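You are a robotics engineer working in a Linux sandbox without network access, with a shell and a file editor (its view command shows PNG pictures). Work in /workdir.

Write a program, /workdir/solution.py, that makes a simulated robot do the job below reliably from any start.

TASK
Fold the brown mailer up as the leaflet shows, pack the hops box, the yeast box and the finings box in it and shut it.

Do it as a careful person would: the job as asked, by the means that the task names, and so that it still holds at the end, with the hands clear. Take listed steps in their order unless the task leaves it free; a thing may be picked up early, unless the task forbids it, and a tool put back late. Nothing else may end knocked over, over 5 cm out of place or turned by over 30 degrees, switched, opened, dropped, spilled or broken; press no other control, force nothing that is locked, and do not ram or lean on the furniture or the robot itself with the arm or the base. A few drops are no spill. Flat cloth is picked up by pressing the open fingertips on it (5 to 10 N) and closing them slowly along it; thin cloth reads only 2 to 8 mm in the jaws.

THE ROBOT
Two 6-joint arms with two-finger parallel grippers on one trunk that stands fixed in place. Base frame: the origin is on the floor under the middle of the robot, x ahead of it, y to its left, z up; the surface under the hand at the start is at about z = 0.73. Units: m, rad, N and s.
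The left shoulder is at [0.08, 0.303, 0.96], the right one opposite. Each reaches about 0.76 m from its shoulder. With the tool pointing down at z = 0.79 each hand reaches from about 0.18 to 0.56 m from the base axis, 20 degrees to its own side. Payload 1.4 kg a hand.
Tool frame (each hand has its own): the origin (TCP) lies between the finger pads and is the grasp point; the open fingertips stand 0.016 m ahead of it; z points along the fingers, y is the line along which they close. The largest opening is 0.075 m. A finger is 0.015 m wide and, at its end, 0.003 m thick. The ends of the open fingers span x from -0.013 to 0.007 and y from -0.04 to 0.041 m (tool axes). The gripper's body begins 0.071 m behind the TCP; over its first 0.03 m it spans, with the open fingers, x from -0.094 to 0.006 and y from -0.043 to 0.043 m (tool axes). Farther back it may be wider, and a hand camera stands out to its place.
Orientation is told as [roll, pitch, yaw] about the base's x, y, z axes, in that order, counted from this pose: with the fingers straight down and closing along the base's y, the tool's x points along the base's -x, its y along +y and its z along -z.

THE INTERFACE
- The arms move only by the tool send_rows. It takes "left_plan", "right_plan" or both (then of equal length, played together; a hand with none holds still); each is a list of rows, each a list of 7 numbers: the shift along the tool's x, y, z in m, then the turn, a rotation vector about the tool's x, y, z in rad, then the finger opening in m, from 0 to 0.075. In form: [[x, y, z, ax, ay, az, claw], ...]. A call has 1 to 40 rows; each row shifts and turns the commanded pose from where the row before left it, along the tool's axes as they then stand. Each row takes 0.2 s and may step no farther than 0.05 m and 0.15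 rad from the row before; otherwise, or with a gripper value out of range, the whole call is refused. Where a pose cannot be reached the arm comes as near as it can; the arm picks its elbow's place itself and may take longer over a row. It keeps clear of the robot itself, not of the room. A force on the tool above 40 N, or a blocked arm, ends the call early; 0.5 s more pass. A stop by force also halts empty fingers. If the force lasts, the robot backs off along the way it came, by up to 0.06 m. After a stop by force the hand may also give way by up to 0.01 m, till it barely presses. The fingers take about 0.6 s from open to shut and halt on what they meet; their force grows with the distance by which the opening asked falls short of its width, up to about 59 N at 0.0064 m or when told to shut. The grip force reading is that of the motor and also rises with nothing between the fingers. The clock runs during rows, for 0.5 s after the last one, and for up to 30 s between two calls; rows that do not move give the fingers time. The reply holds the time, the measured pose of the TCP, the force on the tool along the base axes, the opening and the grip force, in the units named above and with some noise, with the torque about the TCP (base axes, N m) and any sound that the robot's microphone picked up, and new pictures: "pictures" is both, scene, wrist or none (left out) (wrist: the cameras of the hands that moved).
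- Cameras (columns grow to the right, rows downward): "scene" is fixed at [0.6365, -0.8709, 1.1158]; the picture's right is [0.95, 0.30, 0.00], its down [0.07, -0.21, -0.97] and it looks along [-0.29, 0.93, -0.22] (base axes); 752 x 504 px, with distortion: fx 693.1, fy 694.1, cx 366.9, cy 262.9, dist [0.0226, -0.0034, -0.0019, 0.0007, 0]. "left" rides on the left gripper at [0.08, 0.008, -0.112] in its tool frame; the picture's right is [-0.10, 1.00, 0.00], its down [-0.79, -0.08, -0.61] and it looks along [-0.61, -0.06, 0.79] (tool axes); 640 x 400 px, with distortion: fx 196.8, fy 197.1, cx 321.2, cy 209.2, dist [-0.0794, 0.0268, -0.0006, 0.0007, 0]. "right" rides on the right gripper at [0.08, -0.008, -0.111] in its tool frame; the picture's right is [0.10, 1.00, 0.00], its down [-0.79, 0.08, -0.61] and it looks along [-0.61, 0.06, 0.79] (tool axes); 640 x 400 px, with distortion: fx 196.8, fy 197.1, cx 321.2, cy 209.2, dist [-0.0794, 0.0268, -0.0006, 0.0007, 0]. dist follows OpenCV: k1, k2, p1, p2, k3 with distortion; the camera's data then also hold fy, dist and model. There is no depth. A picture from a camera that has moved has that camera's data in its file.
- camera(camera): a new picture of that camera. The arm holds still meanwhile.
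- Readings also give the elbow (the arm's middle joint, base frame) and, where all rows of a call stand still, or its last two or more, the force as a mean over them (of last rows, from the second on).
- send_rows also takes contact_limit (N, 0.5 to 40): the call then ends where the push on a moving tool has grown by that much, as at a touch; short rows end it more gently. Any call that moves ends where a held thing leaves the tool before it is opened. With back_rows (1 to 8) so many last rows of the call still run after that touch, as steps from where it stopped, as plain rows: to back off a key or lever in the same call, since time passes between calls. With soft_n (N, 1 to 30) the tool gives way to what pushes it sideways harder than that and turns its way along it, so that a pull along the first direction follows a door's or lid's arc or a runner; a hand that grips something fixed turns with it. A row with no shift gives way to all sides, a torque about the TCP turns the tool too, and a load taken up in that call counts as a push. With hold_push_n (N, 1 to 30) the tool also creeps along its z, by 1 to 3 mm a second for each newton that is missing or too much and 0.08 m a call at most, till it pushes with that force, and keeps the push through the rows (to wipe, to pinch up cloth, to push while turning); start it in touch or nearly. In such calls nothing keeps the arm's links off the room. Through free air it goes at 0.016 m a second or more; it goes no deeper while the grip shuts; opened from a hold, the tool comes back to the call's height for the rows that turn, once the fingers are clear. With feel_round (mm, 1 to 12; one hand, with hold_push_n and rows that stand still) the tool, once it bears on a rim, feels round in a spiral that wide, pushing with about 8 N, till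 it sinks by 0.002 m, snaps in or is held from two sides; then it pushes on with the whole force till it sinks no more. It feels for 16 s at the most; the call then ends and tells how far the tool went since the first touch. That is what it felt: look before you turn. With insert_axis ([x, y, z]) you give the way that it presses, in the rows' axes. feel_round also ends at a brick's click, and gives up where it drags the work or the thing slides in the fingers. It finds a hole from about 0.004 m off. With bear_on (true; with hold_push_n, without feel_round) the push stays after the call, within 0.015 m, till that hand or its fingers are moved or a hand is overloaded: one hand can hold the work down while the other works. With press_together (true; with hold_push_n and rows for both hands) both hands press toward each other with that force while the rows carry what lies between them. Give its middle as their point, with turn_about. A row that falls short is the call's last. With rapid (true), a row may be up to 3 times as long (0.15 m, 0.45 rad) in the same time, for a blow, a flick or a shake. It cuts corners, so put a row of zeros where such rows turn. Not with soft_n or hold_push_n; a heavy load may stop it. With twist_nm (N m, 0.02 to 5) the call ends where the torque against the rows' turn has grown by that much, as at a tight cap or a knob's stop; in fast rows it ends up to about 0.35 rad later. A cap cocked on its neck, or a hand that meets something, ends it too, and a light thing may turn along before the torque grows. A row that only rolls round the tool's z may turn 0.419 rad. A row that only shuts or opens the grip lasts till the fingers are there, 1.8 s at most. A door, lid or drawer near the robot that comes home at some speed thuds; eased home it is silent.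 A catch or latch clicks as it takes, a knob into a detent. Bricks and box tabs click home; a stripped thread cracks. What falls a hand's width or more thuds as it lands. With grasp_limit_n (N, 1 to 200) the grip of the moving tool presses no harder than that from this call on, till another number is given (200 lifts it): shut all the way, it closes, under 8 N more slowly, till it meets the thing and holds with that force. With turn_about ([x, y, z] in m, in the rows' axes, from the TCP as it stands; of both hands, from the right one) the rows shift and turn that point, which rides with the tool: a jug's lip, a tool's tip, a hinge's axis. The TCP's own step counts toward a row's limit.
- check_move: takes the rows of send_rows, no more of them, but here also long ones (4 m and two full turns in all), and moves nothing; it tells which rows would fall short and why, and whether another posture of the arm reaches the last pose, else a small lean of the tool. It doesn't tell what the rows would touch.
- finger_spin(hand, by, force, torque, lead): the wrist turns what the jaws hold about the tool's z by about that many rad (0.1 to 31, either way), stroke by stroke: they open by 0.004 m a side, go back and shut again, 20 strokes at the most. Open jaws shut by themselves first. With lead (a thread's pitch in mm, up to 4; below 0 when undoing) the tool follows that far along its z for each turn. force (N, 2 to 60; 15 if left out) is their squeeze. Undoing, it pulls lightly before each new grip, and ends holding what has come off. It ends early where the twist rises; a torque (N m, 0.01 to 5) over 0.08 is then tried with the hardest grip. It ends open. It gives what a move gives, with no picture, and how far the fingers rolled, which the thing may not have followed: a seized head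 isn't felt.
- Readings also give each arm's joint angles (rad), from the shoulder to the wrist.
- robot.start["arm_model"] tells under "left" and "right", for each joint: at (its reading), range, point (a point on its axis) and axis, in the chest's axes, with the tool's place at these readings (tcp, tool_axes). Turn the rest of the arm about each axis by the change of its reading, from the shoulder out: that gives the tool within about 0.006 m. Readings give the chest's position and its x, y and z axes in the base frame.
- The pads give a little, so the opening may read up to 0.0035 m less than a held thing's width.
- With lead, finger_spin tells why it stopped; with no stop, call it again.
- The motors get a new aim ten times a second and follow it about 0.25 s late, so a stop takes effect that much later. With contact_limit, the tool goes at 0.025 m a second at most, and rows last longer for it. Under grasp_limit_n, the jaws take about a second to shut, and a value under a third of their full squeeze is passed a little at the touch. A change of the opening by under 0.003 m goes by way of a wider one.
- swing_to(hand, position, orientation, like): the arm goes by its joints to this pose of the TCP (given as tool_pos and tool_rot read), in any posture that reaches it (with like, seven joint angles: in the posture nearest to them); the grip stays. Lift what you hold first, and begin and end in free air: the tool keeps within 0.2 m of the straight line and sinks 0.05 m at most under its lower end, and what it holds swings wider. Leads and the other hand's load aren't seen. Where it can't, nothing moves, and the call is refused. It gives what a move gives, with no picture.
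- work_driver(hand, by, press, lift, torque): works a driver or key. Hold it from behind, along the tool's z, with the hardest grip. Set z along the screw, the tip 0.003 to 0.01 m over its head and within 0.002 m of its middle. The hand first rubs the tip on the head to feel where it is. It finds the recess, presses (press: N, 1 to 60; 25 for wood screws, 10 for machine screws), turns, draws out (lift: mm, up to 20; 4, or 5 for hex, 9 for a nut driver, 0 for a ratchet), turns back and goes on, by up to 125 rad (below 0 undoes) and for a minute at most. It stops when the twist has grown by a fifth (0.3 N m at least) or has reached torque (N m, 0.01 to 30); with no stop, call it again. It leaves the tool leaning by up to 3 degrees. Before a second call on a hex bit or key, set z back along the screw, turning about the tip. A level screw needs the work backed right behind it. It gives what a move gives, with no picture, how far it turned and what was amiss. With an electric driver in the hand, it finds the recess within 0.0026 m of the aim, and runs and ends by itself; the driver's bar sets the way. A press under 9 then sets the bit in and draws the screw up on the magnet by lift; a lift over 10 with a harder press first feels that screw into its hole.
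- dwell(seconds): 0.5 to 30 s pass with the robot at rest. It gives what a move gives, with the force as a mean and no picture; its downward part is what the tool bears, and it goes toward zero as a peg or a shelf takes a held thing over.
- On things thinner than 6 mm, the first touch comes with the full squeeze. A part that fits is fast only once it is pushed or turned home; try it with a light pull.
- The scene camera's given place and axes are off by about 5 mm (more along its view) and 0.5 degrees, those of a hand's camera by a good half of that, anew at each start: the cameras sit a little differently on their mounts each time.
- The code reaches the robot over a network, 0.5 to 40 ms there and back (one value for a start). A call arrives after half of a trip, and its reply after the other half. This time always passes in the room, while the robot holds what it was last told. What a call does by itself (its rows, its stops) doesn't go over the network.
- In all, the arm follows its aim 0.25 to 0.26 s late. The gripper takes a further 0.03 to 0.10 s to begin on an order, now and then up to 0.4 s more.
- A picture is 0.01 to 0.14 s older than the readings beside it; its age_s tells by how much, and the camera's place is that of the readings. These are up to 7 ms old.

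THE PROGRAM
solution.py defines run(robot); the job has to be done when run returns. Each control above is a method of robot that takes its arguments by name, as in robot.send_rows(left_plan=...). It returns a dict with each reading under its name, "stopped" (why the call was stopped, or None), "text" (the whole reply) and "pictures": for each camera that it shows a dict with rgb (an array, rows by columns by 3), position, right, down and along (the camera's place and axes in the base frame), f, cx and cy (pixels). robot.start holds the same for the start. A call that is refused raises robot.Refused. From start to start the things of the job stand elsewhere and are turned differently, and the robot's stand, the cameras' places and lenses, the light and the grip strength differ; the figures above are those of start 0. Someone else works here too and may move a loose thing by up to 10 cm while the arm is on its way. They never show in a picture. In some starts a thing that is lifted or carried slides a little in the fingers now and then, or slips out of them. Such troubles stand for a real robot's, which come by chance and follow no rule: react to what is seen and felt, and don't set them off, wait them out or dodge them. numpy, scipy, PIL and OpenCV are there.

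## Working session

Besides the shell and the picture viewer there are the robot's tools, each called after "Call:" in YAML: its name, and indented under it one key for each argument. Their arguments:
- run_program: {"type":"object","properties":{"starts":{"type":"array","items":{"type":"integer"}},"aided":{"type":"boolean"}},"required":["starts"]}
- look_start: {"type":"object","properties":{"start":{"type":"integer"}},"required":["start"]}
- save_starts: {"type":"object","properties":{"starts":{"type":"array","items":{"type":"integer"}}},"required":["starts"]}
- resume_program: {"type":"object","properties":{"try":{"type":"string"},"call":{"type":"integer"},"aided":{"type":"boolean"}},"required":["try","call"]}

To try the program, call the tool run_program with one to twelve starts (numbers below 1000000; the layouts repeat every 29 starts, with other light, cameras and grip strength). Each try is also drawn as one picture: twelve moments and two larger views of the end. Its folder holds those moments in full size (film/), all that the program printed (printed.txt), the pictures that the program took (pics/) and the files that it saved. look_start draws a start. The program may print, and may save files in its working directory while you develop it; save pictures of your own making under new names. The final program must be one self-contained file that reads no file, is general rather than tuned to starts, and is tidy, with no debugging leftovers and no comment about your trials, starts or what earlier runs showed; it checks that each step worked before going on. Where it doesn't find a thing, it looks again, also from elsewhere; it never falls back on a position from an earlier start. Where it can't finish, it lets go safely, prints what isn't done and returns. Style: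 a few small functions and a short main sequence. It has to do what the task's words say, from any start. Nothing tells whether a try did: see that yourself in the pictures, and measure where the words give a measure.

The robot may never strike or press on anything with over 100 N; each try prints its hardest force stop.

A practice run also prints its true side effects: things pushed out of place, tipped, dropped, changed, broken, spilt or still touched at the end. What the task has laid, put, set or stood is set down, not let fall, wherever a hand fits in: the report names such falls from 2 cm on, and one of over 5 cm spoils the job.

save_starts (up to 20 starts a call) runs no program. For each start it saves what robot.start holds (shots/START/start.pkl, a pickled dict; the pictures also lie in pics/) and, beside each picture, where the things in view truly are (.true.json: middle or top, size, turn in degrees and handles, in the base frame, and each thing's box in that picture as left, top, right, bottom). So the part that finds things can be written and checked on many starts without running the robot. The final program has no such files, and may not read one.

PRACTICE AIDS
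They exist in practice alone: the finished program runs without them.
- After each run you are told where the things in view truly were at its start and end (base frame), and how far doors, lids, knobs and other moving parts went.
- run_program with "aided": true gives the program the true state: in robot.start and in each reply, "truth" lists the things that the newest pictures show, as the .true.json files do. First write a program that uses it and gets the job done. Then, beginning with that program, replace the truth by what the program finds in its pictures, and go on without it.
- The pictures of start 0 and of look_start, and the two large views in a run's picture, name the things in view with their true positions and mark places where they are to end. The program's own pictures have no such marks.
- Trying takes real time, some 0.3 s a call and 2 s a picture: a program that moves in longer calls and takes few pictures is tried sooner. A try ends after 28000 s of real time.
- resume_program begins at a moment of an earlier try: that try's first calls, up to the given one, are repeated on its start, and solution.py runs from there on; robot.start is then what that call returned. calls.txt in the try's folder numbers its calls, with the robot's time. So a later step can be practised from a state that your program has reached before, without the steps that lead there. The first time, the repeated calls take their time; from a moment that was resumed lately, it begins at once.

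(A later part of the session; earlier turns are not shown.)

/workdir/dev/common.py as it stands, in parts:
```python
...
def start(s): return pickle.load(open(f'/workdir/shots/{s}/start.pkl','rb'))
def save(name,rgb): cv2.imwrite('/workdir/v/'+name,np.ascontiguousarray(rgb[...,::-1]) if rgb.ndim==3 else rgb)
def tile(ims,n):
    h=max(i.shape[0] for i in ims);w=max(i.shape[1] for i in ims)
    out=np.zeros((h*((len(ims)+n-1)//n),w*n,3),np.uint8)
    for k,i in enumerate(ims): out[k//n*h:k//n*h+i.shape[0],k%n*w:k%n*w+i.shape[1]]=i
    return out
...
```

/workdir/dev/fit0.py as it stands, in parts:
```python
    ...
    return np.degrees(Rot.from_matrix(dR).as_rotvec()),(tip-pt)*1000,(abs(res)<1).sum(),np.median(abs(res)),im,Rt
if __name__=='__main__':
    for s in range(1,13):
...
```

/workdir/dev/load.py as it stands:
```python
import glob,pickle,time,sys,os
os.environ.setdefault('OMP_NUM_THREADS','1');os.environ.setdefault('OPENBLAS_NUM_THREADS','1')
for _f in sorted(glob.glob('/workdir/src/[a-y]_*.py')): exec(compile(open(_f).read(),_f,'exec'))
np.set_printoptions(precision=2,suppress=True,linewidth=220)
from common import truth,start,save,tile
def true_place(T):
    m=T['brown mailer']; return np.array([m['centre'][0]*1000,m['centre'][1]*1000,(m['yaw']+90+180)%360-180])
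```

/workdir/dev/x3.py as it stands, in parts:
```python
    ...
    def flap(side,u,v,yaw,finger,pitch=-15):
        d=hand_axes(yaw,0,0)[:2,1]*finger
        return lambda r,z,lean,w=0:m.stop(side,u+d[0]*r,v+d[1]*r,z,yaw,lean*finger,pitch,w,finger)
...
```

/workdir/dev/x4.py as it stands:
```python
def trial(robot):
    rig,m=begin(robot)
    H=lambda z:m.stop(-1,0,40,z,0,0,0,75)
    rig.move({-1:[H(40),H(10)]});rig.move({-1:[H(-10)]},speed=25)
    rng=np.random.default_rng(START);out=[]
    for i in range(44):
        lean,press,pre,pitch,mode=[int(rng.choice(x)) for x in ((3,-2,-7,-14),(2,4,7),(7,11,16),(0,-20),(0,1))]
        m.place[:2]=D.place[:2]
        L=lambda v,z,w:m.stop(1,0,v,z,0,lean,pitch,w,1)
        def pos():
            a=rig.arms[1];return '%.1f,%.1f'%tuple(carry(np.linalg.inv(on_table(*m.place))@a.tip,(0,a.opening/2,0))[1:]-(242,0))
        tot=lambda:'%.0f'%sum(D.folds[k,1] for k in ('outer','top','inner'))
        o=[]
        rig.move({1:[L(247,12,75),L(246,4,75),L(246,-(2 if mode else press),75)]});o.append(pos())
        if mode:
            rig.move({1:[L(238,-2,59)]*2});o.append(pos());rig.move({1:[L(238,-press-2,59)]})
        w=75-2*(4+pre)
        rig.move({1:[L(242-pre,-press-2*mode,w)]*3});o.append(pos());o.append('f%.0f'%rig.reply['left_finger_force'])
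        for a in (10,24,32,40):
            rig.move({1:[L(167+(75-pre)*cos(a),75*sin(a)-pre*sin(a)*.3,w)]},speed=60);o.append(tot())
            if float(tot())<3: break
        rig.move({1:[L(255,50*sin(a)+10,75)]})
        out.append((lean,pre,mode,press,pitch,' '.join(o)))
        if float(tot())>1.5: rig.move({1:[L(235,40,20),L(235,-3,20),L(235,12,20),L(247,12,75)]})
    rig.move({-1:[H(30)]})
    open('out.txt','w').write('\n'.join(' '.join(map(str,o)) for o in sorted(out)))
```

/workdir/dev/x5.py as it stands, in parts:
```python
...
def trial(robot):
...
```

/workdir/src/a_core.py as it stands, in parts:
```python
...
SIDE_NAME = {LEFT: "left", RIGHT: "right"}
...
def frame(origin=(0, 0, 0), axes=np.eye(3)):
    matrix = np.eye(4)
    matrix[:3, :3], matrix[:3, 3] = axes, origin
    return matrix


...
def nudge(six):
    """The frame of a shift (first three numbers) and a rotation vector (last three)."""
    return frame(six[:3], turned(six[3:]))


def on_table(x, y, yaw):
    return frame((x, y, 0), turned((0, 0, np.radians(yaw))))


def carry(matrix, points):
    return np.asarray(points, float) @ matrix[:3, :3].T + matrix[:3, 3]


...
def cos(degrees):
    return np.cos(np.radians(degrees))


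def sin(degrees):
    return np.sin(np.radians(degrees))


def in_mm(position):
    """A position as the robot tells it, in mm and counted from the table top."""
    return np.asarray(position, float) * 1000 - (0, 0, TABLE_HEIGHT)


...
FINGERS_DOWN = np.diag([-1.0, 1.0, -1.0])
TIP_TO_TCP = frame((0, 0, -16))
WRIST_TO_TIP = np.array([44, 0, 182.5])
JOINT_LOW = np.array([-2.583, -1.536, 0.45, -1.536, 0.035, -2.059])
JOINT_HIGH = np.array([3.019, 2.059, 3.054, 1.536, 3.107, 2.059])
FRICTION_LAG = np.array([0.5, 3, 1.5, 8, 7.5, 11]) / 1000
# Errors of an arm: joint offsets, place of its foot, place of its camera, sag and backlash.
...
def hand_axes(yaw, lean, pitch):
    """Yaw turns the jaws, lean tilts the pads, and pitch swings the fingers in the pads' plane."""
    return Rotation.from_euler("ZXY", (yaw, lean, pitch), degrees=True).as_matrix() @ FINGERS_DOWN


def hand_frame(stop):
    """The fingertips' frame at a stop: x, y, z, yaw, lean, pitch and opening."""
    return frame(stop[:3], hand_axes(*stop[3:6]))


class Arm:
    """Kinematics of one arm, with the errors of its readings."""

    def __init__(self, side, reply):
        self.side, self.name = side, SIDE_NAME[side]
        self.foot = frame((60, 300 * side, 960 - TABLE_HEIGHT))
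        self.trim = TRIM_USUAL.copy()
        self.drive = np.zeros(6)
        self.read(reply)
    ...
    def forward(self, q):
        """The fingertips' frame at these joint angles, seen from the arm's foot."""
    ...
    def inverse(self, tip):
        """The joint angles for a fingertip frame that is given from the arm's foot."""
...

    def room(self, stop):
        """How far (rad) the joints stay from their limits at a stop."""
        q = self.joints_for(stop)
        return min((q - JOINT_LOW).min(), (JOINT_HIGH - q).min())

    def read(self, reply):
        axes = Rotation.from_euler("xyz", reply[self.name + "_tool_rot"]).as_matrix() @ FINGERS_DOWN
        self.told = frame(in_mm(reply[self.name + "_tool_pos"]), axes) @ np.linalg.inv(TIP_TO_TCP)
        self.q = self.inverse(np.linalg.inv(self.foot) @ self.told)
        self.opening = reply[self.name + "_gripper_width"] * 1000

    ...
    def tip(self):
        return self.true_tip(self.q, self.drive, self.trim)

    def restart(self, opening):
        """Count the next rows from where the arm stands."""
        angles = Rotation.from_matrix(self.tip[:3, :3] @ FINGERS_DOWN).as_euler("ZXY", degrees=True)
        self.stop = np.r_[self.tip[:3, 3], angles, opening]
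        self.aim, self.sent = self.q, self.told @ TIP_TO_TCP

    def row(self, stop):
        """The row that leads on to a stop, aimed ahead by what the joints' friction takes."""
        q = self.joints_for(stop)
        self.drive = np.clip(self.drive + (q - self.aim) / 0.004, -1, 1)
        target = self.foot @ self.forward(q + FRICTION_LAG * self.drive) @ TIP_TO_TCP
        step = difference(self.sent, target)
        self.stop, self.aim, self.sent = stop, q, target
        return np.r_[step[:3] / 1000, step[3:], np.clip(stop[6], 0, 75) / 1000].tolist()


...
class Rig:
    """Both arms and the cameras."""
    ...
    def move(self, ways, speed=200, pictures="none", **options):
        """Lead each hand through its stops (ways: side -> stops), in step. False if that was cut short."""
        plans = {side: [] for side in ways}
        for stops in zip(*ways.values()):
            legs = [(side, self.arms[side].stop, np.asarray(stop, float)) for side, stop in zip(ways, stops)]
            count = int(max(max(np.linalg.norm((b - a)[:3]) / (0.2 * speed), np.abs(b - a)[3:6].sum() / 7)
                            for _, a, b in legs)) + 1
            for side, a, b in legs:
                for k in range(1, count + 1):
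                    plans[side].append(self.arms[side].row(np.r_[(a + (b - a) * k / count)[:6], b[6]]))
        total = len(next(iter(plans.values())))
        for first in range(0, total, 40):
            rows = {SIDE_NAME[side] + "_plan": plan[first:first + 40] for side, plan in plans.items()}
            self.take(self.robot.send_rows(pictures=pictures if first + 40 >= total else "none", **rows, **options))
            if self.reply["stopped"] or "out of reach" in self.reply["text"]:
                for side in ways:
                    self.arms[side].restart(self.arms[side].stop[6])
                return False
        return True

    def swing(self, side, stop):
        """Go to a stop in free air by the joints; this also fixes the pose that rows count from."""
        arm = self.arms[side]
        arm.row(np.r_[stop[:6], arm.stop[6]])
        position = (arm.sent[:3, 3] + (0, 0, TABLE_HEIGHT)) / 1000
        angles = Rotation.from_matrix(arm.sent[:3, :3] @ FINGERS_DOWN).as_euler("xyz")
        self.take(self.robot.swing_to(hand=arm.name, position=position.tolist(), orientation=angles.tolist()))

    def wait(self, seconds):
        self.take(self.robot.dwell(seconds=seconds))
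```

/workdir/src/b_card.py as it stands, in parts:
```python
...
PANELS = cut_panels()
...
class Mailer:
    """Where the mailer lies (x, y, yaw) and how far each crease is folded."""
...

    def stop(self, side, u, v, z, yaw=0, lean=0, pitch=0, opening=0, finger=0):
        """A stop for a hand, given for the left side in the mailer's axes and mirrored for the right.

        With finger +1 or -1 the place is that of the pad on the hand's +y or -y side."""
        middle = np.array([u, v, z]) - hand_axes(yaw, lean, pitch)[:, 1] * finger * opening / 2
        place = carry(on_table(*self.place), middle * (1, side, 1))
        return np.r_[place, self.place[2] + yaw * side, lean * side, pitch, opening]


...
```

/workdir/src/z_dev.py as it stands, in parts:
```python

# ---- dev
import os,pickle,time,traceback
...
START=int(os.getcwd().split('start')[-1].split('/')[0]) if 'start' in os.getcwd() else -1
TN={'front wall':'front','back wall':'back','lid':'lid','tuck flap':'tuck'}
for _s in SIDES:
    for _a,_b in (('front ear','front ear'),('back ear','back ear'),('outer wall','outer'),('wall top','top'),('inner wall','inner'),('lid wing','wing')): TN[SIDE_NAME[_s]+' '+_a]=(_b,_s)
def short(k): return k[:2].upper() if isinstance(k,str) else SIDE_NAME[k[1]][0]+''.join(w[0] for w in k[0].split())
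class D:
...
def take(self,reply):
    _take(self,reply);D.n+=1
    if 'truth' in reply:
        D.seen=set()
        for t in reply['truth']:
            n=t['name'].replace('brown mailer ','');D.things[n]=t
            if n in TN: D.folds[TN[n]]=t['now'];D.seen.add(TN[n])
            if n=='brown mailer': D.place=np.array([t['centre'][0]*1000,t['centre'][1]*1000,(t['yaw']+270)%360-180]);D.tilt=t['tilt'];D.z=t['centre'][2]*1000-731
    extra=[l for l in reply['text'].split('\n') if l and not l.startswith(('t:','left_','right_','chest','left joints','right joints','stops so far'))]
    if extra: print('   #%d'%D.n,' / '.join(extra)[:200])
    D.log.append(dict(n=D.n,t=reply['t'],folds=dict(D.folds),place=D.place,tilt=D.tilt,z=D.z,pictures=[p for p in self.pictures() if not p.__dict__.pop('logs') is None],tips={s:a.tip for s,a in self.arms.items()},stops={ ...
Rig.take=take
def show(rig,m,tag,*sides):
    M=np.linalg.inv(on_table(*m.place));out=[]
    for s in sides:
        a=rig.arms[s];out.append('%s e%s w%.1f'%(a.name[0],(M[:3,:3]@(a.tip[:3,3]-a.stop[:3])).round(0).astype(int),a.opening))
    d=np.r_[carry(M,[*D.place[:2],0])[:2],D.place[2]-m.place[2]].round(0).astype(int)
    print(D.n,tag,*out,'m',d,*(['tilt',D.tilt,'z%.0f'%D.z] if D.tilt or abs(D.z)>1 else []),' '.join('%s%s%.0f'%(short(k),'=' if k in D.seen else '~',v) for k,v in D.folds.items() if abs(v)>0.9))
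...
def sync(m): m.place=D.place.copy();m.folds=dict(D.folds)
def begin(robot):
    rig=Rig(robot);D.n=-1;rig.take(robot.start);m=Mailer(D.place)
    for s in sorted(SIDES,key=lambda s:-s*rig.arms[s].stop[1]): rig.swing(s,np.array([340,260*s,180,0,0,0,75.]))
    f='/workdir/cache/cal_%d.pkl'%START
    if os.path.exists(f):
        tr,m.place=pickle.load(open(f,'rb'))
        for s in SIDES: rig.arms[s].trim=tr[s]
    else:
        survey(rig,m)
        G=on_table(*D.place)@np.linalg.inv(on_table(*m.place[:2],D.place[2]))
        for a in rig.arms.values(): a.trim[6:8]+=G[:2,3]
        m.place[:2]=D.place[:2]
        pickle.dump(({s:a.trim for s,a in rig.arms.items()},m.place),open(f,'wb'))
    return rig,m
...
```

```bash
cd /workdir
cat > dev/sim.py <<'EOF'
"""local replica: python sim.py xN [x y psi] [k=v ...]"""
from load import *
import mujoco,copy
OPT=dict(mu=0.5,pad=1.0,M=0.7,seed=0,err=0,con=1,start=6)
def prism(poly,z0,z1): return [(u,v,z) for u,v in poly for z in (z0,z1)]
def nm(k): return k if isinstance(k,str) else SIDE_NAME[k[1]][0]+'_'+k[0].replace(' ','')
def f(a): return ' '.join('%.6f'%x for x in np.ravel(a)/1000)
SL=[(0,-5,4,3),(3,-10,7,3.2),(20,-28,7,6),(39,-42,7,11.5),(53,-58,7,16),(61,-90,7,19),(75,-90,7,20)]
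def box(lo,hi): return [(x,y,z) for x in (lo[0],hi[0]) for y in (lo[1],hi[1]) for z in (lo[2],hi[2])]
def cyl(x,r,z0,z1): return prism([(x+r*cos(a),r*sin(a)) for a in range(0,360,45)],z0,z1)
def build(place):
    A=[]
    def geom(n,v,extra): A.append('<mesh name="%s" vertex="%s"/>'%(n,f(np.array(v,float))));return '<geom name="%s" type="mesh" mesh="%s" %s/>'%(n,n,extra)
    def panel(k,o):
        par,c,d,poly=PANELS[k];c=np.array([*c,1.5])
        if k[0]=='inner': poly=[p for p in poly if abs(p[1])<243]
        s='<body name="%s" pos="%s">'%(nm(k),f(c-o)) if par else '<body name="base" pos="%s" euler="0 0 %f"><freejoint/>'%(f([*place[:2],1.5]),np.radians(place[2]))
        if par: s+='<joint name="%s" axis="%d %d 0" range="-1.5 3.1" damping="0.0015" armature="2e-5" frictionloss="0.001"/>'%(nm(k),d[1],-d[0])
        s+=geom(nm(k),np.array(prism(poly,0,3))-c,'density="170" contype="1" conaffinity="7" friction="%f"'%OPT['mu'])
        return s+''.join(panel(j,c) for j in PANELS if PANELS[j][0]==k)+'</body>'
    def arm(s):
        n='L' if s>0 else 'R';W=WRIST_TO_TIP;G='contype="2" conaffinity="5" density="300" '
        J=[((60,300*s,230),(0,0,-s)),((20,0,0),(0,1,0)),((0,0,264),(0,1,0)),((-60,0,245),(0,1,0)),((0,0,74),(-s,0,0)),((0,0,0),(0,0,-s))];x=''
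        for i,(p,a) in enumerate(J):
            kp=KP[i];x+='<body pos="%s" gravcomp="1"><inertial pos="0 0 0" mass="0.3" diaginertia="1e-3 1e-3 1e-3"/><joint name="%s%d" axis="%d %d %d" ref="%f" stiffness="%f" damping="%f" armature="%f" frictionloss="%f" solimpfriction="0.99 0.999 0.001"/>'%(f(p),n,i,*a,np.pi/2*(i==4),kp,kp*.08,kp*5e-4,kp*FRICTION_LAG[i])
        x+=geom(n+'body',box((-94,-43,-110),(6,43,-75))+W,G)+geom(n+'motor',cyl(-44,30,-215,-100)+W,G)+geom(n+'cam',box((68,8*s-21,-150),(106,8*s+21,-122))+W,G)+geom(n+'brk',box((-14,-12,-140),(70,12,-130))+W,G)
        for g in (1,-1):
            x+='<body gravcomp="1"><joint name="%sf%d" type="slide" axis="0 %d 0" damping="250" armature="2"/>'%(n,g,g)
            for j,(a,b) in enumerate(((0,3),(2,5),(4,7))):
                x+=geom(n+('tip','mid','top')[j]+'+-'[g*s<0],np.array([(xx,g*y,-d) for d,x0,x1,t in SL[a:b] for xx in (x0,x1) for y in (0,t)])+W,G+'friction="%f"'%OPT['pad'])
            x+='</body>'
        x+='</body></body>'+geom(n+'j5',box((-100,-30,44),(30,30,106)),G)
        return x+'</body>'*4
    B=panel('base',0)+arm(1)+arm(-1)
    return mujoco.MjModel.from_xml_string('<mujoco><compiler angle="radian"/><option timestep="0.001" integrator="implicitfast" cone="elliptic" impratio="10" noslip_iterations="2"><flag multiccd="enable"/></option><default><geom solref="0.003 1" solimp="0.98 0.999 0.0005"/></default><asset>%s</asset><worldbody><geom name="table" type="plane" size="2 2 1" contype="4" conaffinity="3" friction="0.4"/>%s</worldbody><equality><joint joint1="Lf1" joint2="Lf-1" solref="0.003 1"/><joint joint1="Rf1" joint2="Rf-1" solref="0.003 1"/></equality></mujoco>'%(''.join(A),B))
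KP=[300,300,300,20,20,10]
GB=np.concatenate([np.array(lo)+np.array([[i,j,k] for i in (0,.33,.67,1) for j in (0,.5,1) for k in (0,.5,1)])*(np.array(hi)-lo) for lo,hi in (((-88,-52,-88),(15,52,-15)),((-100,-60,-125),(18,45,-68)),((68,-8,-150),(104,25,-120)),((-80,-36,-220),(-8,36,-125)))])
def guard(F):
    P={s:carry(F[s],GB*(1,s,1)) for s in SIDES};o={}
    for s in SIDES: dx=P[s][:,0]-150;dz=P[s][:,2]-133;o['beam'+'LR'[s<0]]=np.where((dx>0)&(dz>0),np.hypot(dx,dz),np.maximum(dx,dz)).min()
    o['arms']=np.linalg.norm(P[1][:,None]-P[-1],axis=-1).min()-15
    return o
class Fake:
    class Refused(Exception): pass
    def __init__(s,place):
        s.m=m=build(place);s.d=d=mujoco.MjData(m);s.keys=[k for k in PANELS if k!='base'];s.cj=np.array([m.joint(nm(k)).id for k in s.keys]);s.cq=m.jnt_qposadr[s.cj]
        L={'front':190,'back':190,'lid':174,'tuck':166,'front ear':65,'back ear':65,'outer':123,'top':118,'inner':116,'wing':109}
        s.M=np.array([L[k if isinstance(k,str) else k[0]] for k in s.keys])*OPT['M']/1000;s.peak=np.zeros(len(s.cj));s.ref=s.peak.copy();s.creep=s.peak.copy()
        s.k={};s.aq={};s.fq={};s.cmd={};s.w={1:75,-1:75};s.lim={1:59,-1:59};s.tq={};rng=np.random.default_rng(int(OPT['seed']));s.off={}
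        for h in SIDES:
            a=s.k[h]=Arm.__new__(Arm);a.side=h;a.foot=frame((60,300*h,230));n='LR'[h<0];s.off[h]=frame(rng.normal(size=3)*OPT['err']*(1,1,.4))
            s.aq[h]=[m.joint(n+str(i)).qposadr[0] for i in range(6)];s.fq[h]=[m.joint(n+'f%d'%g) for g in (1,-1)]
            s.cmd[h]=hand_frame([340,260*h,180,0,0,0]);s.tq[h]=d.qpos[s.aq[h]]=m.qpos_spring[s.aq[h]]=s.ik(h,s.cmd[h])
            for j in s.fq[h]: d.qpos[j.qposadr[0]]=.0375
        s.touch={};s.worst={};s.film=[];s.latched=set();s.sound='';s.steps(.1);s.start=s.reply()
    def preset(s,folds,peaks={}):
        for k,a in folds.items():
            i=s.keys.index(k);s.d.qpos[s.cq[i]]=np.radians(min(a,90) if k in ('front','back') and ('front ear',1) in folds else a);s.ref[i]=np.radians(a);s.peak[i]=np.radians(peaks.get(k,min(175,a/.55+12)))
        s.steps(.5)
    def ik(s,h,T): return s.k[h].inverse(np.linalg.inv(s.k[h].foot)@s.off[h]@T)
    def steps(s,T,goal=None):
        m,d=s.m,s.d;n=int(round(T/.01));q0=dict(s.tq)
        for i in range(n):
            for h in SIDES:
                if goal and h in goal: s.tq[h]=q0[h]+(goal[h]-q0[h])*(i+1)/n
                m.qpos_spring[s.aq[h]]=s.tq[h];w=sum(d.qpos[j.qposadr[0]] for j in s.fq[h])*1000
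                F=np.clip((s.w[h]-w)*9 if s.w[h]>0 else -w*20,-s.lim[h],59);v=sum(d.qvel[j.dofadr[0]] for j in s.fq[h])
                for j in s.fq[h]: d.qfrc_applied[j.dofadr[0]]=F;m.dof_damping[j.dofadr[0]]=max(300,abs(F)/.06)
            a=d.qpos[s.cq];s.peak=np.maximum(s.peak,abs(a));rg=np.maximum(.21,.45*s.peak+.115);s.ref=np.clip(s.ref,a-rg,a+rg)
            e=.1*(a-s.ref)-s.creep;s.creep+=np.where(e*(a-s.ref-s.creep)>0,e,0)*.01/5
            m.jnt_stiffness[s.cj]=s.M/rg;m.qpos_spring[s.cq]=s.ref+s.creep
            for h in SIDES:
                I=[s.keys.index((k,h)) for k in ('outer','top','inner')]
                if h not in s.latched and abs(a[I[0]]-1.571)<.12 and a[I[1]]+a[I[2]]>3.08 and abs(a[I[1]]-1.571)<.5: s.latched.add(h);s.sound='click'
                if h in s.latched: m.jnt_stiffness[s.cj[I]]=3;m.qpos_spring[s.cq[I]]=np.pi/2
            mujoco.mj_step(m,d,10)
            if i%5==0:
                c6=np.zeros(6);now={}
                for k in range(d.ncon):
                    g=sorted(m.geom(x).name for x in d.contact.geom[k])
                    if g[0][0] in 'LR' or 'table' not in g: mujoco.mj_contactForce(m,d,k,c6);now[':'.join(g)]=now.get(':'.join(g),0)+c6[0]
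                for k,v in now.items(): s.touch[k]=max(s.touch.get(k,0),v)
        s.film.append((D.n+1,d.qpos.copy()))
    def reply(s):
        m,d=s.m,s.d;r=dict(t=d.time,stopped=None,pictures={})
        for h in SIDES:
            T=np.linalg.inv(s.off[h])@s.k[h].foot@s.k[h].forward(d.qpos[s.aq[h]])@TIP_TO_TCP;n=SIDE_NAME[h]
            r.update({n+'_tool_pos':(T[:3,3]+(0,0,730))/1000,n+'_tool_rot':Rotation.from_matrix(T[:3,:3]@FINGERS_DOWN).as_euler('xyz'),n+'_gripper_width':sum(d.qpos[j.qposadr[0]] for j in s.fq[h]),n+'_ft_force':np.zeros(3),n+'_finger_force':0})
        b=d.body('base');R=b.xmat.reshape(3,3);inv={v:k for k,v in TN.items()}
        r['truth']=[dict(name='brown mailer',centre=b.xpos+(0,0,.73),yaw=np.degrees(np.arctan2(R[1,0],R[0,0]))-90,tilt=round(np.degrees(np.arccos(min(1,R[2,2])))))]+[dict(name=inv[k],now=np.degrees(d.qpos[q])) for k,q in zip(s.keys,s.cq)]
        t=['%s %.0f'%kv for kv in s.touch.items() if kv[1]>.3 and OPT['con'] and not (kv[0] in getattr(s,'old',{}) and kv[1]>5 and abs(s.old[kv[0]]-kv[1])<4)]+['!%s %.0f'%kv for kv in s.worst.items() if kv[1]<10]
        r['text']=', '.join(t)+('\nsound: '+s.sound if s.sound else '');s.old=s.touch;s.touch={};s.worst={};s.sound='';return r
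    def go(s,T,goal):
        g=guard(s.cmd)
        for h,q in goal.items(): e=np.minimum(q-JOINT_LOW,JOINT_HIGH-q);g['%sJ%d'%('LR'[h<0],e.argmin()+1)]=e.min()*100
        for k,v in g.items(): s.worst[k]=min(s.worst.get(k,99),v)
        s.steps(T,goal)
    def send_rows(s,left_plan=None,right_plan=None,grasp_limit_n=None,**kw):
        P={h:p for h,p in ((1,left_plan),(-1,right_plan)) if p}
        for i in range(len(next(iter(P.values())))):
            for h,p in P.items():
                r=np.array(p[i]);assert np.linalg.norm(r[:3])<=.05 and np.linalg.norm(r[3:6])<=.15,r
                s.cmd[h]=s.cmd[h]@TIP_TO_TCP@nudge(np.r_[r[:3]*1000,r[3:6]])@np.linalg.inv(TIP_TO_TCP);s.w[h]=r[6]*1000
                if grasp_limit_n: s.lim[h]=min(59,grasp_limit_n)
            s.go(.2,{h:s.ik(h,s.cmd[h]) for h in P})
        s.steps(.5);return s.reply()
    def swing_to(s,hand,position,orientation):
        h=1 if hand=='left' else -1;s.cmd[h]=frame(in_mm(position),Rotation.from_euler('xyz',orientation).as_matrix()@FINGERS_DOWN)@np.linalg.inv(TIP_TO_TCP)
        s.go(1.,{h:s.ik(h,s.cmd[h])});s.steps(.4);return s.reply()
    def dwell(s,seconds): s.steps(seconds);return s.reply()
    def draw(s,q,az,el,sc=0.85,size=(400,330)):
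        m=s.m;d=mujoco.MjData(m);d.qpos[:]=q;mujoco.mj_kinematics(m,d);view=np.array([cos(el)*cos(az),cos(el)*sin(az),-sin(el)]);rt=np.array([sin(az),-cos(az),0]);dn=np.cross(view,rt)
        Z=np.full(size[::-1],1e9);im=np.full((*size[::-1],3),235,np.uint8);C=np.array([rt,dn,view]).T;ctr=np.r_[q[:2]*1000,80]
        for g in range(1,m.ngeom):
            i=m.geom_dataid[g];V=m.mesh_vert[m.mesh_vertadr[i]:][:m.mesh_vertnum[i]];Fa=m.mesh_face[m.mesh_faceadr[i]:][:m.mesh_facenum[i]]
            P=((V@d.geom_xmat[g].reshape(3,3).T+d.geom_xpos[g])*1000-ctr)@C*sc+(size[0]/2,size[1]/2,0);n=m.geom(g).name
            col=np.array((90,110,200) if n[0]=='L' else (90,180,110) if n[0]=='R' else (240,120,90) if 'ear' in n else (235,200,90) if 'inner' in n or 'tuck' in n else (215,165,110))
            for t in P[Fa]:
                nn=np.cross(t[1]-t[0],t[2]-t[0]);nn/=np.linalg.norm(nn)+1e-12
                lo=np.maximum(t[:,:2].min(0).astype(int),0);hi=np.minimum(t[:,:2].max(0).astype(int)+2,size)
                if nn[2]>-.02 or (hi<=lo).any(): continue
                mk=np.zeros((hi-lo)[::-1],np.uint8);cv2.fillConvexPoly(mk,np.int32((t[:,:2]-lo)*16),1,shift=4);y,x=np.nonzero(mk);x=x+lo[0];y=y+lo[1]
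                z=np.clip(t[0,2]-((x-t[0,0])*nn[0]+(y-t[0,1])*nn[1])/nn[2],t[:,2].min(),t[:,2].max());k=z<Z[y,x];Z[y[k],x[k]]=z[k];im[y[k],x[k]]=col*(.62+.38*nn@[.45,-.7,-.55])
        return im
    def shots(s,calls,views=((30,30),),per=1,cols=4,name='a.png'):
        ims=[]
        for c in calls:
            fr=[q for n,q in s.film if n==c]
            for j in np.linspace(0,len(fr)-1,per+1)[1:].astype(int):
                for v in views: im=s.draw(fr[j],*v);cv2.putText(im,str(c),(4,16),0,.6,(0,0,0),1);ims.append(im)
        save(name,tile(ims,cols))
exec(compile(open('/workdir/src/z_dev.py').read(),'z_dev','exec'))
LOCAL=True
def begin(robot):
    rig=Rig(robot);D.n=-1
    for a in rig.arms.values(): a.trim=a.trim*0;a.restart(75)
    rig.take(robot.start);return rig,Mailer(D.place)
if __name__=='__main__':
    for a in sys.argv[2:]:
        if '=' in a: k,v=a.split('=');OPT[k]=eval(v)
    nums=[float(a) for a in sys.argv[2:] if '=' not in a];START=OPT['start']
    exec(compile(open('/workdir/dev/%s.py'%sys.argv[1]).read(),sys.argv[1],'exec'))
    robot=Fake(nums or (385,0,0));t0=time.time()
    try: trial(robot)
    except Exception: traceback.print_exc(limit=-2)
    print('sim %.0f s in %.0f s'%(robot.d.time,time.time()-t0))
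    pickle.dump(robot.film,open('/workdir/cache/film.pkl','wb'))
EOF
cat > dev/shot.py <<'EOF'
from sim import *
r=Fake((385,0,0));r.film=pickle.load(open('/workdir/cache/film.pkl','rb'));r.shots(*[eval(a) for a in sys.argv[1:]])
EOF
sed -i 's/^# ---- dev$/# ---- dev\nLOCAL=False/' src/z_dev.py
cd dev; python sim.py x3 400 0 0 2>&1 | cut -c1-150 | head -40
```

```text
   #2 Rtip-:r_frontear 16, Rtip+:r_frontear 16, Ltip+:table 20
   #3 Ltip+:table 39
3 close l e[ 0 18  2] w37.3 m [0 0 0] 
   #4 Ltip+:table 34, Ltip+:l_frontear 6
4 lift l e[-1 16  1] w37.3 m [0 0 0] lfe=36
   #5 Ltip+:l_frontear 3
5 free l e[0 0 0] w0.0 m [0 0 0] lfe=14
   #6 Rtip+:r_frontear 20, Ltip-:l_frontear 5, Ltip+:table 2
6 under l e[-1  7 -3] w-0.1 m [0 1 0] lfe=11
   #7 Ltip+:table 3
7 at 95 l e[ 0  3 -1] w-0.0 m [-1  1  0] lfe=94
   #8 Ltip-:l_frontear 1
8 after 0 m [-1  1  0] lfe=48
   #9 Rtip-:r_frontear 15, Rtip+:r_frontear 16, Ltip-:l_frontear 1
   #10 Ltip-:l_frontear 1
10 held m [-1  1  0] lfe=94
   #11 Ltip-:l_frontear 1
11 after 5 m [-1  1  0] lfe=50
   #12 Ltip-:l_frontear 1
   #13 Ltip-:l_frontear 1
13 held m [-2  2  0] lfe=95
   #14 Ltip-:l_frontear 1
14 after 10 m [-2  2  0] lfe=51
   #15 Ltip-:l_frontear 1
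   #16 Ltip-:l_frontear 1
16 held m [-2  3  0] lfe=96
   #17 Ltip-:l_frontear 1
17 after 30 m [-2  3  0] lfe=52
   #18 Ltip-:l_frontear 1
   #19 Ltip-:l_frontear 1
19 held m [-3  3  0] tilt 0 z1 lfe=97
   #20 Ltip-:l_frontear 1
20 after 30 m [-3  3  0] lfe=52
   #23 Ltip+:l_outer 17, Ltip-:base 9, Rtip+:table 20
   #24 Rtip+:table 39
24 close r e[  0 -18   2] w37.3 m [0 0 0] lfe=52
   #25 Rtip+:table 35, Rtip+:r_frontear 6
25 lift r e[ -2 -16   0] w37.3 m [0 0 0] lfe=52 rfe=26
26 free r e[0 0 0] w0.0 m [0 0 0] lfe=52 rfe=8
   #27 Rtip-:r_frontear 5, Rtip+:table 11
```

```bash
cd /workdir; python - <<'EOF'
import pickle
L=pickle.load(open('runs/018_start6/log.pkl','rb'))
for e in L[3:9]: print(e['n'],e['force'])
EOF
cat > src/d_moves.py <<'EOF'


# ---------------------------------------------------------------- basic moves

TRAVEL_HEIGHT = 130
REST = np.array([330, 290, 170, -35, 0, -10, 75])


def at_height(stop, z):
    return np.r_[stop[:2], z, stop[3:]]


def opened(stop, opening):
    return np.r_[stop[:6], opening]


def way_to(rig, side, stop, height=TRAVEL_HEIGHT):
    """Stops that lead up, across and down to a stop."""
    now = rig.arms[side].stop
    return [at_height(now, max(now[2], height)), at_height(stop, max(stop[2], height)), stop]


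def travel(rig, stops, height=TRAVEL_HEIGHT, **options):
    return rig.move({side: way_to(rig, side, stop, height) for side, stop in stops.items()}, **options)


def rest_stop(side):
    return REST * (1, side, 1, side, side, 1, 1)


def across(mailer, side, u, v, yaw=0, finger=1, pitch=-15):
    """Stops for a finger that works across the crease at (u, v): so far out from it, so high, leaning so."""
    out = hand_axes(yaw, 0, 0)[:2, 1] * finger

    def stop(distance, z, lean, opening=0):
        return mailer.stop(side, *((u, v) + out * distance), z, yaw, lean * finger, pitch, opening, finger)
    return stop


def lift_edge(rig, side, flap, length, hold, angle, follow=0.5):
    """Bend a flap up off the table by friction on its edge, while the other hand holds the card down."""
    travel(rig, {side: flap(length + 4, 9, -14, 75), -side: at_height(hold, 12)})
    rig.move({side: [flap(length + 4, -2, -14, 75)], -side: [hold]}, speed=30)
    rig.move({side: [flap(length - 15, 0, -14, 37)] * 3})
    rig.move({side: [flap(length * cos(a) - 15 * cos(0.7 * a), (length - 5) * sin(a), follow * a - 14, 37)
                     for a in np.linspace(0, angle, 6)[1:]]}, speed=50)
    show(rig, D.m, "lifted", side)
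    rig.move({side: [flap(length * cos(angle) + 8, length * sin(angle), follow * angle - 14, 75),
                     flap(length + 14, length * sin(angle), -14, 75)]})
EOF
cat > dev/x6.py <<'EOF'
def trial(robot):
    rig,m=begin(robot);D.m=m;s=1
    lift_edge(rig,s,across(m,s,200,87,pitch=-25),61,m.stop(-s,150,50,-7,-20,0,-22,75),48);show(rig,m,'free');sync(m)
    peg=lambda a,v,r=142,lean=-50:m.stop(s,61.4+r*cos(a)+5*sin(a),v,1.5+r*sin(a)-3*cos(a),0,lean,-10)
    H=m.stop(-s,0,205,-8,-70,0,-15,75)
    travel(rig,{s:at_height(peg(0,160),8),-s:at_height(H,10)},60)
    rig.move({s:[at_height(peg(0,156),4)],-s:[H]},speed=40)
    rig.move({s:[at_height(peg(0,135),4)]},speed=40);show(rig,m,'under',s)
    for a,v,l in ((6,120,-50),(15,105,-50),(30,100,-50),(50,100,-50),(70,100,-45),(90,95,-40),(110,85,-35),(130,75,-30),(150,70,-20),(170,70,-10),(179,70,-10)):
        rig.move({s:[peg(a,v,lean=l)]},speed=120)
        if a in (15,50,90,130,179): show(rig,m,'a%d'%a,s)
    rig.wait(8)
    rig.move({s:[peg(a,v,lean=l) for a,v,l in ((150,70,-20),(130,75,-30),(110,85,-35),(90,95,-40),(80,130,-40))]},pictures='both');show(rig,m,'free',s)
EOF
cd dev; python sim.py x6 391 -47 -2 2>&1 | cut -c1-200
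```

```text
3 {1: [1.1, -0.3, 2.2], -1: [0.6, 0.8, 2.6]}
4 {1: [-3.6, 3.7, 19.6], -1: [1.2, -1.0, 30.9]}
5 {1: [-4.4, 9.8, 31.5], -1: [2.4, -1.4, 30.9]}
6 {1: [-1.9, 7.6, 2.4], -1: [2.9, -2.0, 31.2]}
7 {1: [3.4, -0.9, -3.0], -1: [2.9, -1.9, 31.2]}
8 {1: [-3.5, 4.2, 3.1], -1: [2.9, -0.9, 30.6]}
Traceback (most recent call last):
  File "x6", line 3, in trial
    import mujoco,copy
        ^^^^^^^^^^^^^^
  File "/workdir/src/d_moves.py", line 47, in lift_edge
    show(rig, D.m, "lifted", side)
    ^^^^
NameError: name 'show' is not defined
   #2 Rtip-:lid 17, Ltip+:table 8, Rtip+:lid 3, Rtip+:r_wing 1
   #3 Rtip-:lid 13, Rtip+:lid 4, Rtip+:r_wing 2, Ltip+:l_wing 10
   #4 Ltip+:table 4, Rtip+:lid 4, Rtip+:r_wing 3, !arms -2, !LJ3 -21
sim 7 s in 3 s
```

```bash
cd /workdir; python - <<'EOF'
def sub(f,*pairs):
    s=open(f).read()
    for a,b in zip(pairs[::2],pairs[1::2]):
        assert a in s,a
        s=s.replace(a,b)
    open(f,'w').write(s)
open('dev/ed.py','w').write('''def sub(f,*pairs):
    f='/workdir/'+f;s=open(f).read()
    for a,b in zip(pairs[::2],pairs[1::2]):
        assert a in s,a
        s=s.replace(a,b)
    open(f,'w').write(s)
def func(f,name,new):
    "replace a top-level def/class"
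    import re
    f='/workdir/'+f;s=open(f).read();m=re.search(r'^(def|class) %s\\b.*?(?=^\\S|\\Z)'%name,s,re.S|re.M)
    s=s[:m.start()]+(new.strip()+'\\n\\n\\n' if new else '')+s[m.end():] if m else s.rstrip()+'\\n\\n\\n'+new.strip()
    open(f,'w').write(s.rstrip()+'\\n')
''')
sub('src/a_core.py',
'FRICTION_LAG =','STIFFNESS = np.array([300, 300, 300, 20, 20, 10]) * 1000\nFRICTION_LAG =',
'''x, y, z, yaw, lean, pitch and opening."""''','''x, y, z, yaw, lean, pitch, opening and the push (N) along x, y, z."""''',
'self.stop = np.r_[self.tip[:3, 3], angles, opening]','self.stop = np.r_[self.tip[:3, 3], angles, opening, 0, 0, 0]',
'''aimed ahead by what the joints' friction takes."""''','''aimed ahead by what the push and the joints' friction take."""''',
'''self.forward(q + FRICTION_LAG * self.drive)''','''self.forward(q + FRICTION_LAG * self.drive + self.give(q, stop[7:]))''',
'''    def room(self''','''    def give(self, q, push):
        """How far the soft joints give when the fingertips push with this force."""
        if not push.any():
            return 0
        levers = np.array([self.forward(q + step)[:3, 3] for step in np.eye(6) / 1000]) - self.forward(q)[:3, 3]
        return levers * 1000 @ push / STIFFNESS

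    def room(self''',
'''self.arms[side].row(np.r_[(a + (b - a) * k / count)[:6], b[6]])''','''self.arms[side].row(opened(a + (b - a) * k / count, b[6]))''',
'''np.abs(b - a)[3:6].sum() / 7)
''','''np.abs(b - a)[3:6].sum() / 7)
                            + np.abs(b - a)[7:] @ (0.3, 0.3, 0.1)
''',
'arm.row(np.r_[stop[:6], arm.stop[6]])','arm.row(opened(stop, arm.stop[6]))',
'''class Arm:''','''def opened(stop, opening):
    return np.r_[stop[:6], opening, stop[7:]]


def at_height(stop, z):
    """The same stop at another height, in free air."""
    return np.r_[stop[:2], z, stop[3:7], 0, 0, 0]


class Arm:''')
sub('src/b_card.py','opening=0, finger=0):','opening=0, finger=0, push=(0, 0, 0)):',
'''        return np.r_[place, self.place[2] + yaw * side, lean * side, pitch, opening]''','''        force = on_table(*self.place)[:3, :3] @ np.multiply(push, (1, side, 1))
        return np.r_[place, self.place[2] + yaw * side, lean * side, pitch, opening, force]''')
sub('src/z_dev.py','180,0,0,0,75.]','180,0,0,0,75.,0,0,0]')
sub('dev/sim.py','from load import *',"exec(open('/workdir/dev/load.py').read())")
EOF
cat > src/d_moves.py <<'EOF'


# ---------------------------------------------------------------- basic moves

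TRAVEL_HEIGHT = 130


def way_to(rig, side, stop, height=TRAVEL_HEIGHT):
    """Stops that lead up, across and down to a stop."""
    now = rig.arms[side].stop
    return [at_height(now, max(now[2], height)), at_height(stop, max(stop[2], height)), stop]


def travel(rig, stops, height=TRAVEL_HEIGHT, **options):
    return rig.move({side: way_to(rig, side, stop, height) for side, stop in stops.items()}, **options)


def rest_stop(side):
    return Mailer((0, 0, 0)).stop(side, 330, 290, 170, -35, 0, -10, 75)


def across(mailer, side, u, v, yaw=0, finger=1, pitch=-15):
    """Stops for a finger that works across the crease at (u, v): so far out from it, so high, leaning so."""
    out = hand_axes(yaw, 0, 0)[:2, 1] * finger

    def stop(distance, z, lean, opening=0, inward=0, down=0):
        return mailer.stop(side, *((u, v) + out * distance), z, yaw, lean * finger, pitch, opening, finger,
                           (*(-out * inward), -down))
    return stop


def lift_edge(rig, side, flap, length, hold, angle, follow=0.5):
    """Bend a flap up off the table by friction on its edge, while the other hand holds the card down."""
    travel(rig, {side: flap(length + 5, 9, -14, 60), -side: at_height(hold, 12)})
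    rig.move({side: [flap(length + 5, 0, -14, 60, 0, 3)], -side: [hold]}, speed=30)
    rig.move({side: [flap(length, 0, -14, 50, 6, 3)] * 2})
    show(rig, D.m, "met %s" % rig.reply[SIDE_NAME[side] + "_ft_force"], side, -side)
    rig.move({side: [flap(length * cos(a), length * sin(a), follow * a - 14, 50, 6 * cos(a), 6 * sin(a) - 1)
                     for a in np.linspace(0, angle, 6)[1:]]}, speed=50)
    show(rig, D.m, "lifted %s" % rig.reply[SIDE_NAME[-side] + "_ft_force"], side)
    rig.move({side: [flap(length * cos(angle) + 8, length * sin(angle), follow * angle - 14, 50),
                     flap(length + 14, length * sin(angle), -14, 50)]})
EOF
sed -i 's/across(m,s,200,87,pitch=-25),61,m.stop(-s,150,50,-7,-20,0,-22,75),48/across(m,s,192,87,pitch=-35),61,m.stop(-s,185,100,3,-20,0,-30,40,0,(0,0,-16)),48/; s/H=m.stop(-s,0,205,-8,-70,0,-15,75)/H=m.stop(-s,0,210,3,-70,0,-15,75,0,(0,0,-18))/' dev/x6.py
cd dev; python sim.py x6 391 -47 -2 2>&1 | cut -c1-200
```

```text
   #2 Rtip-:lid 15, Rtip+:r_wing 11, Ltip+:table 11
3 met [0. 0. 0.] l e[-2  6  2] w50.3 r e[-4 -1  2] w40.0 m [0 0 0] 
   #4 Ltip+:l_wing 6
4 lifted [0. 0. 0.] l e[-3  5 -2] w50.3 m [0 0 0] lw=42
5 free m [1 0 0] lw=17
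   #6 !LJ3 -13
   #7 Rtip+:r_inner 24, !LJ3 -13
   #8 Ltip-:l_wing 1, !LJ3 -9
8 under l e[0 0 0] w-0.0 m [-2  0  0] lw=18
   #9 Ltip-:l_wing 0, Lmid-:l_wing 5, Rtip-:r_inner 2, !LJ3 -3
   #10 Lmid-:l_wing 2, Rtip-:r_inner 4, Ltip-:l_wing 2, !LJ3 4
10 a15 l e[ 4  5 -2] w-0.0 m [-1 -1  0] tilt 1 z3 LI=1 lw=53 rfe=1 rbe=1 ro=1
   #11 Ltip-:l_wing 2, Rtip-:r_inner 5
   #12 Ltip-:l_wing 3, Rtip+:r_inner 18
12 a50 l e[ 2  2 -2] w-0.0 m [-2 -7  0] tilt 17 z45 BA=3 LI=1 lw=36 rfe=1 rbe=1 ro=5 rt=6 ri=6
   #13 Ltip-:l_wing 1
14 a90 l e[0 0 0] w0.0 m [-2 -1  0] lw=26
16 a130 l e[0 0 0] w0.0 m [-2 -1  0] lw=26
19 a179 l e[0 0 0] w0.0 m [-2 -1  0] lw=26
21 free l e[0 0 0] w0.0 m [-2 -1  0] lw=26
sim 37 s in 13 s
```

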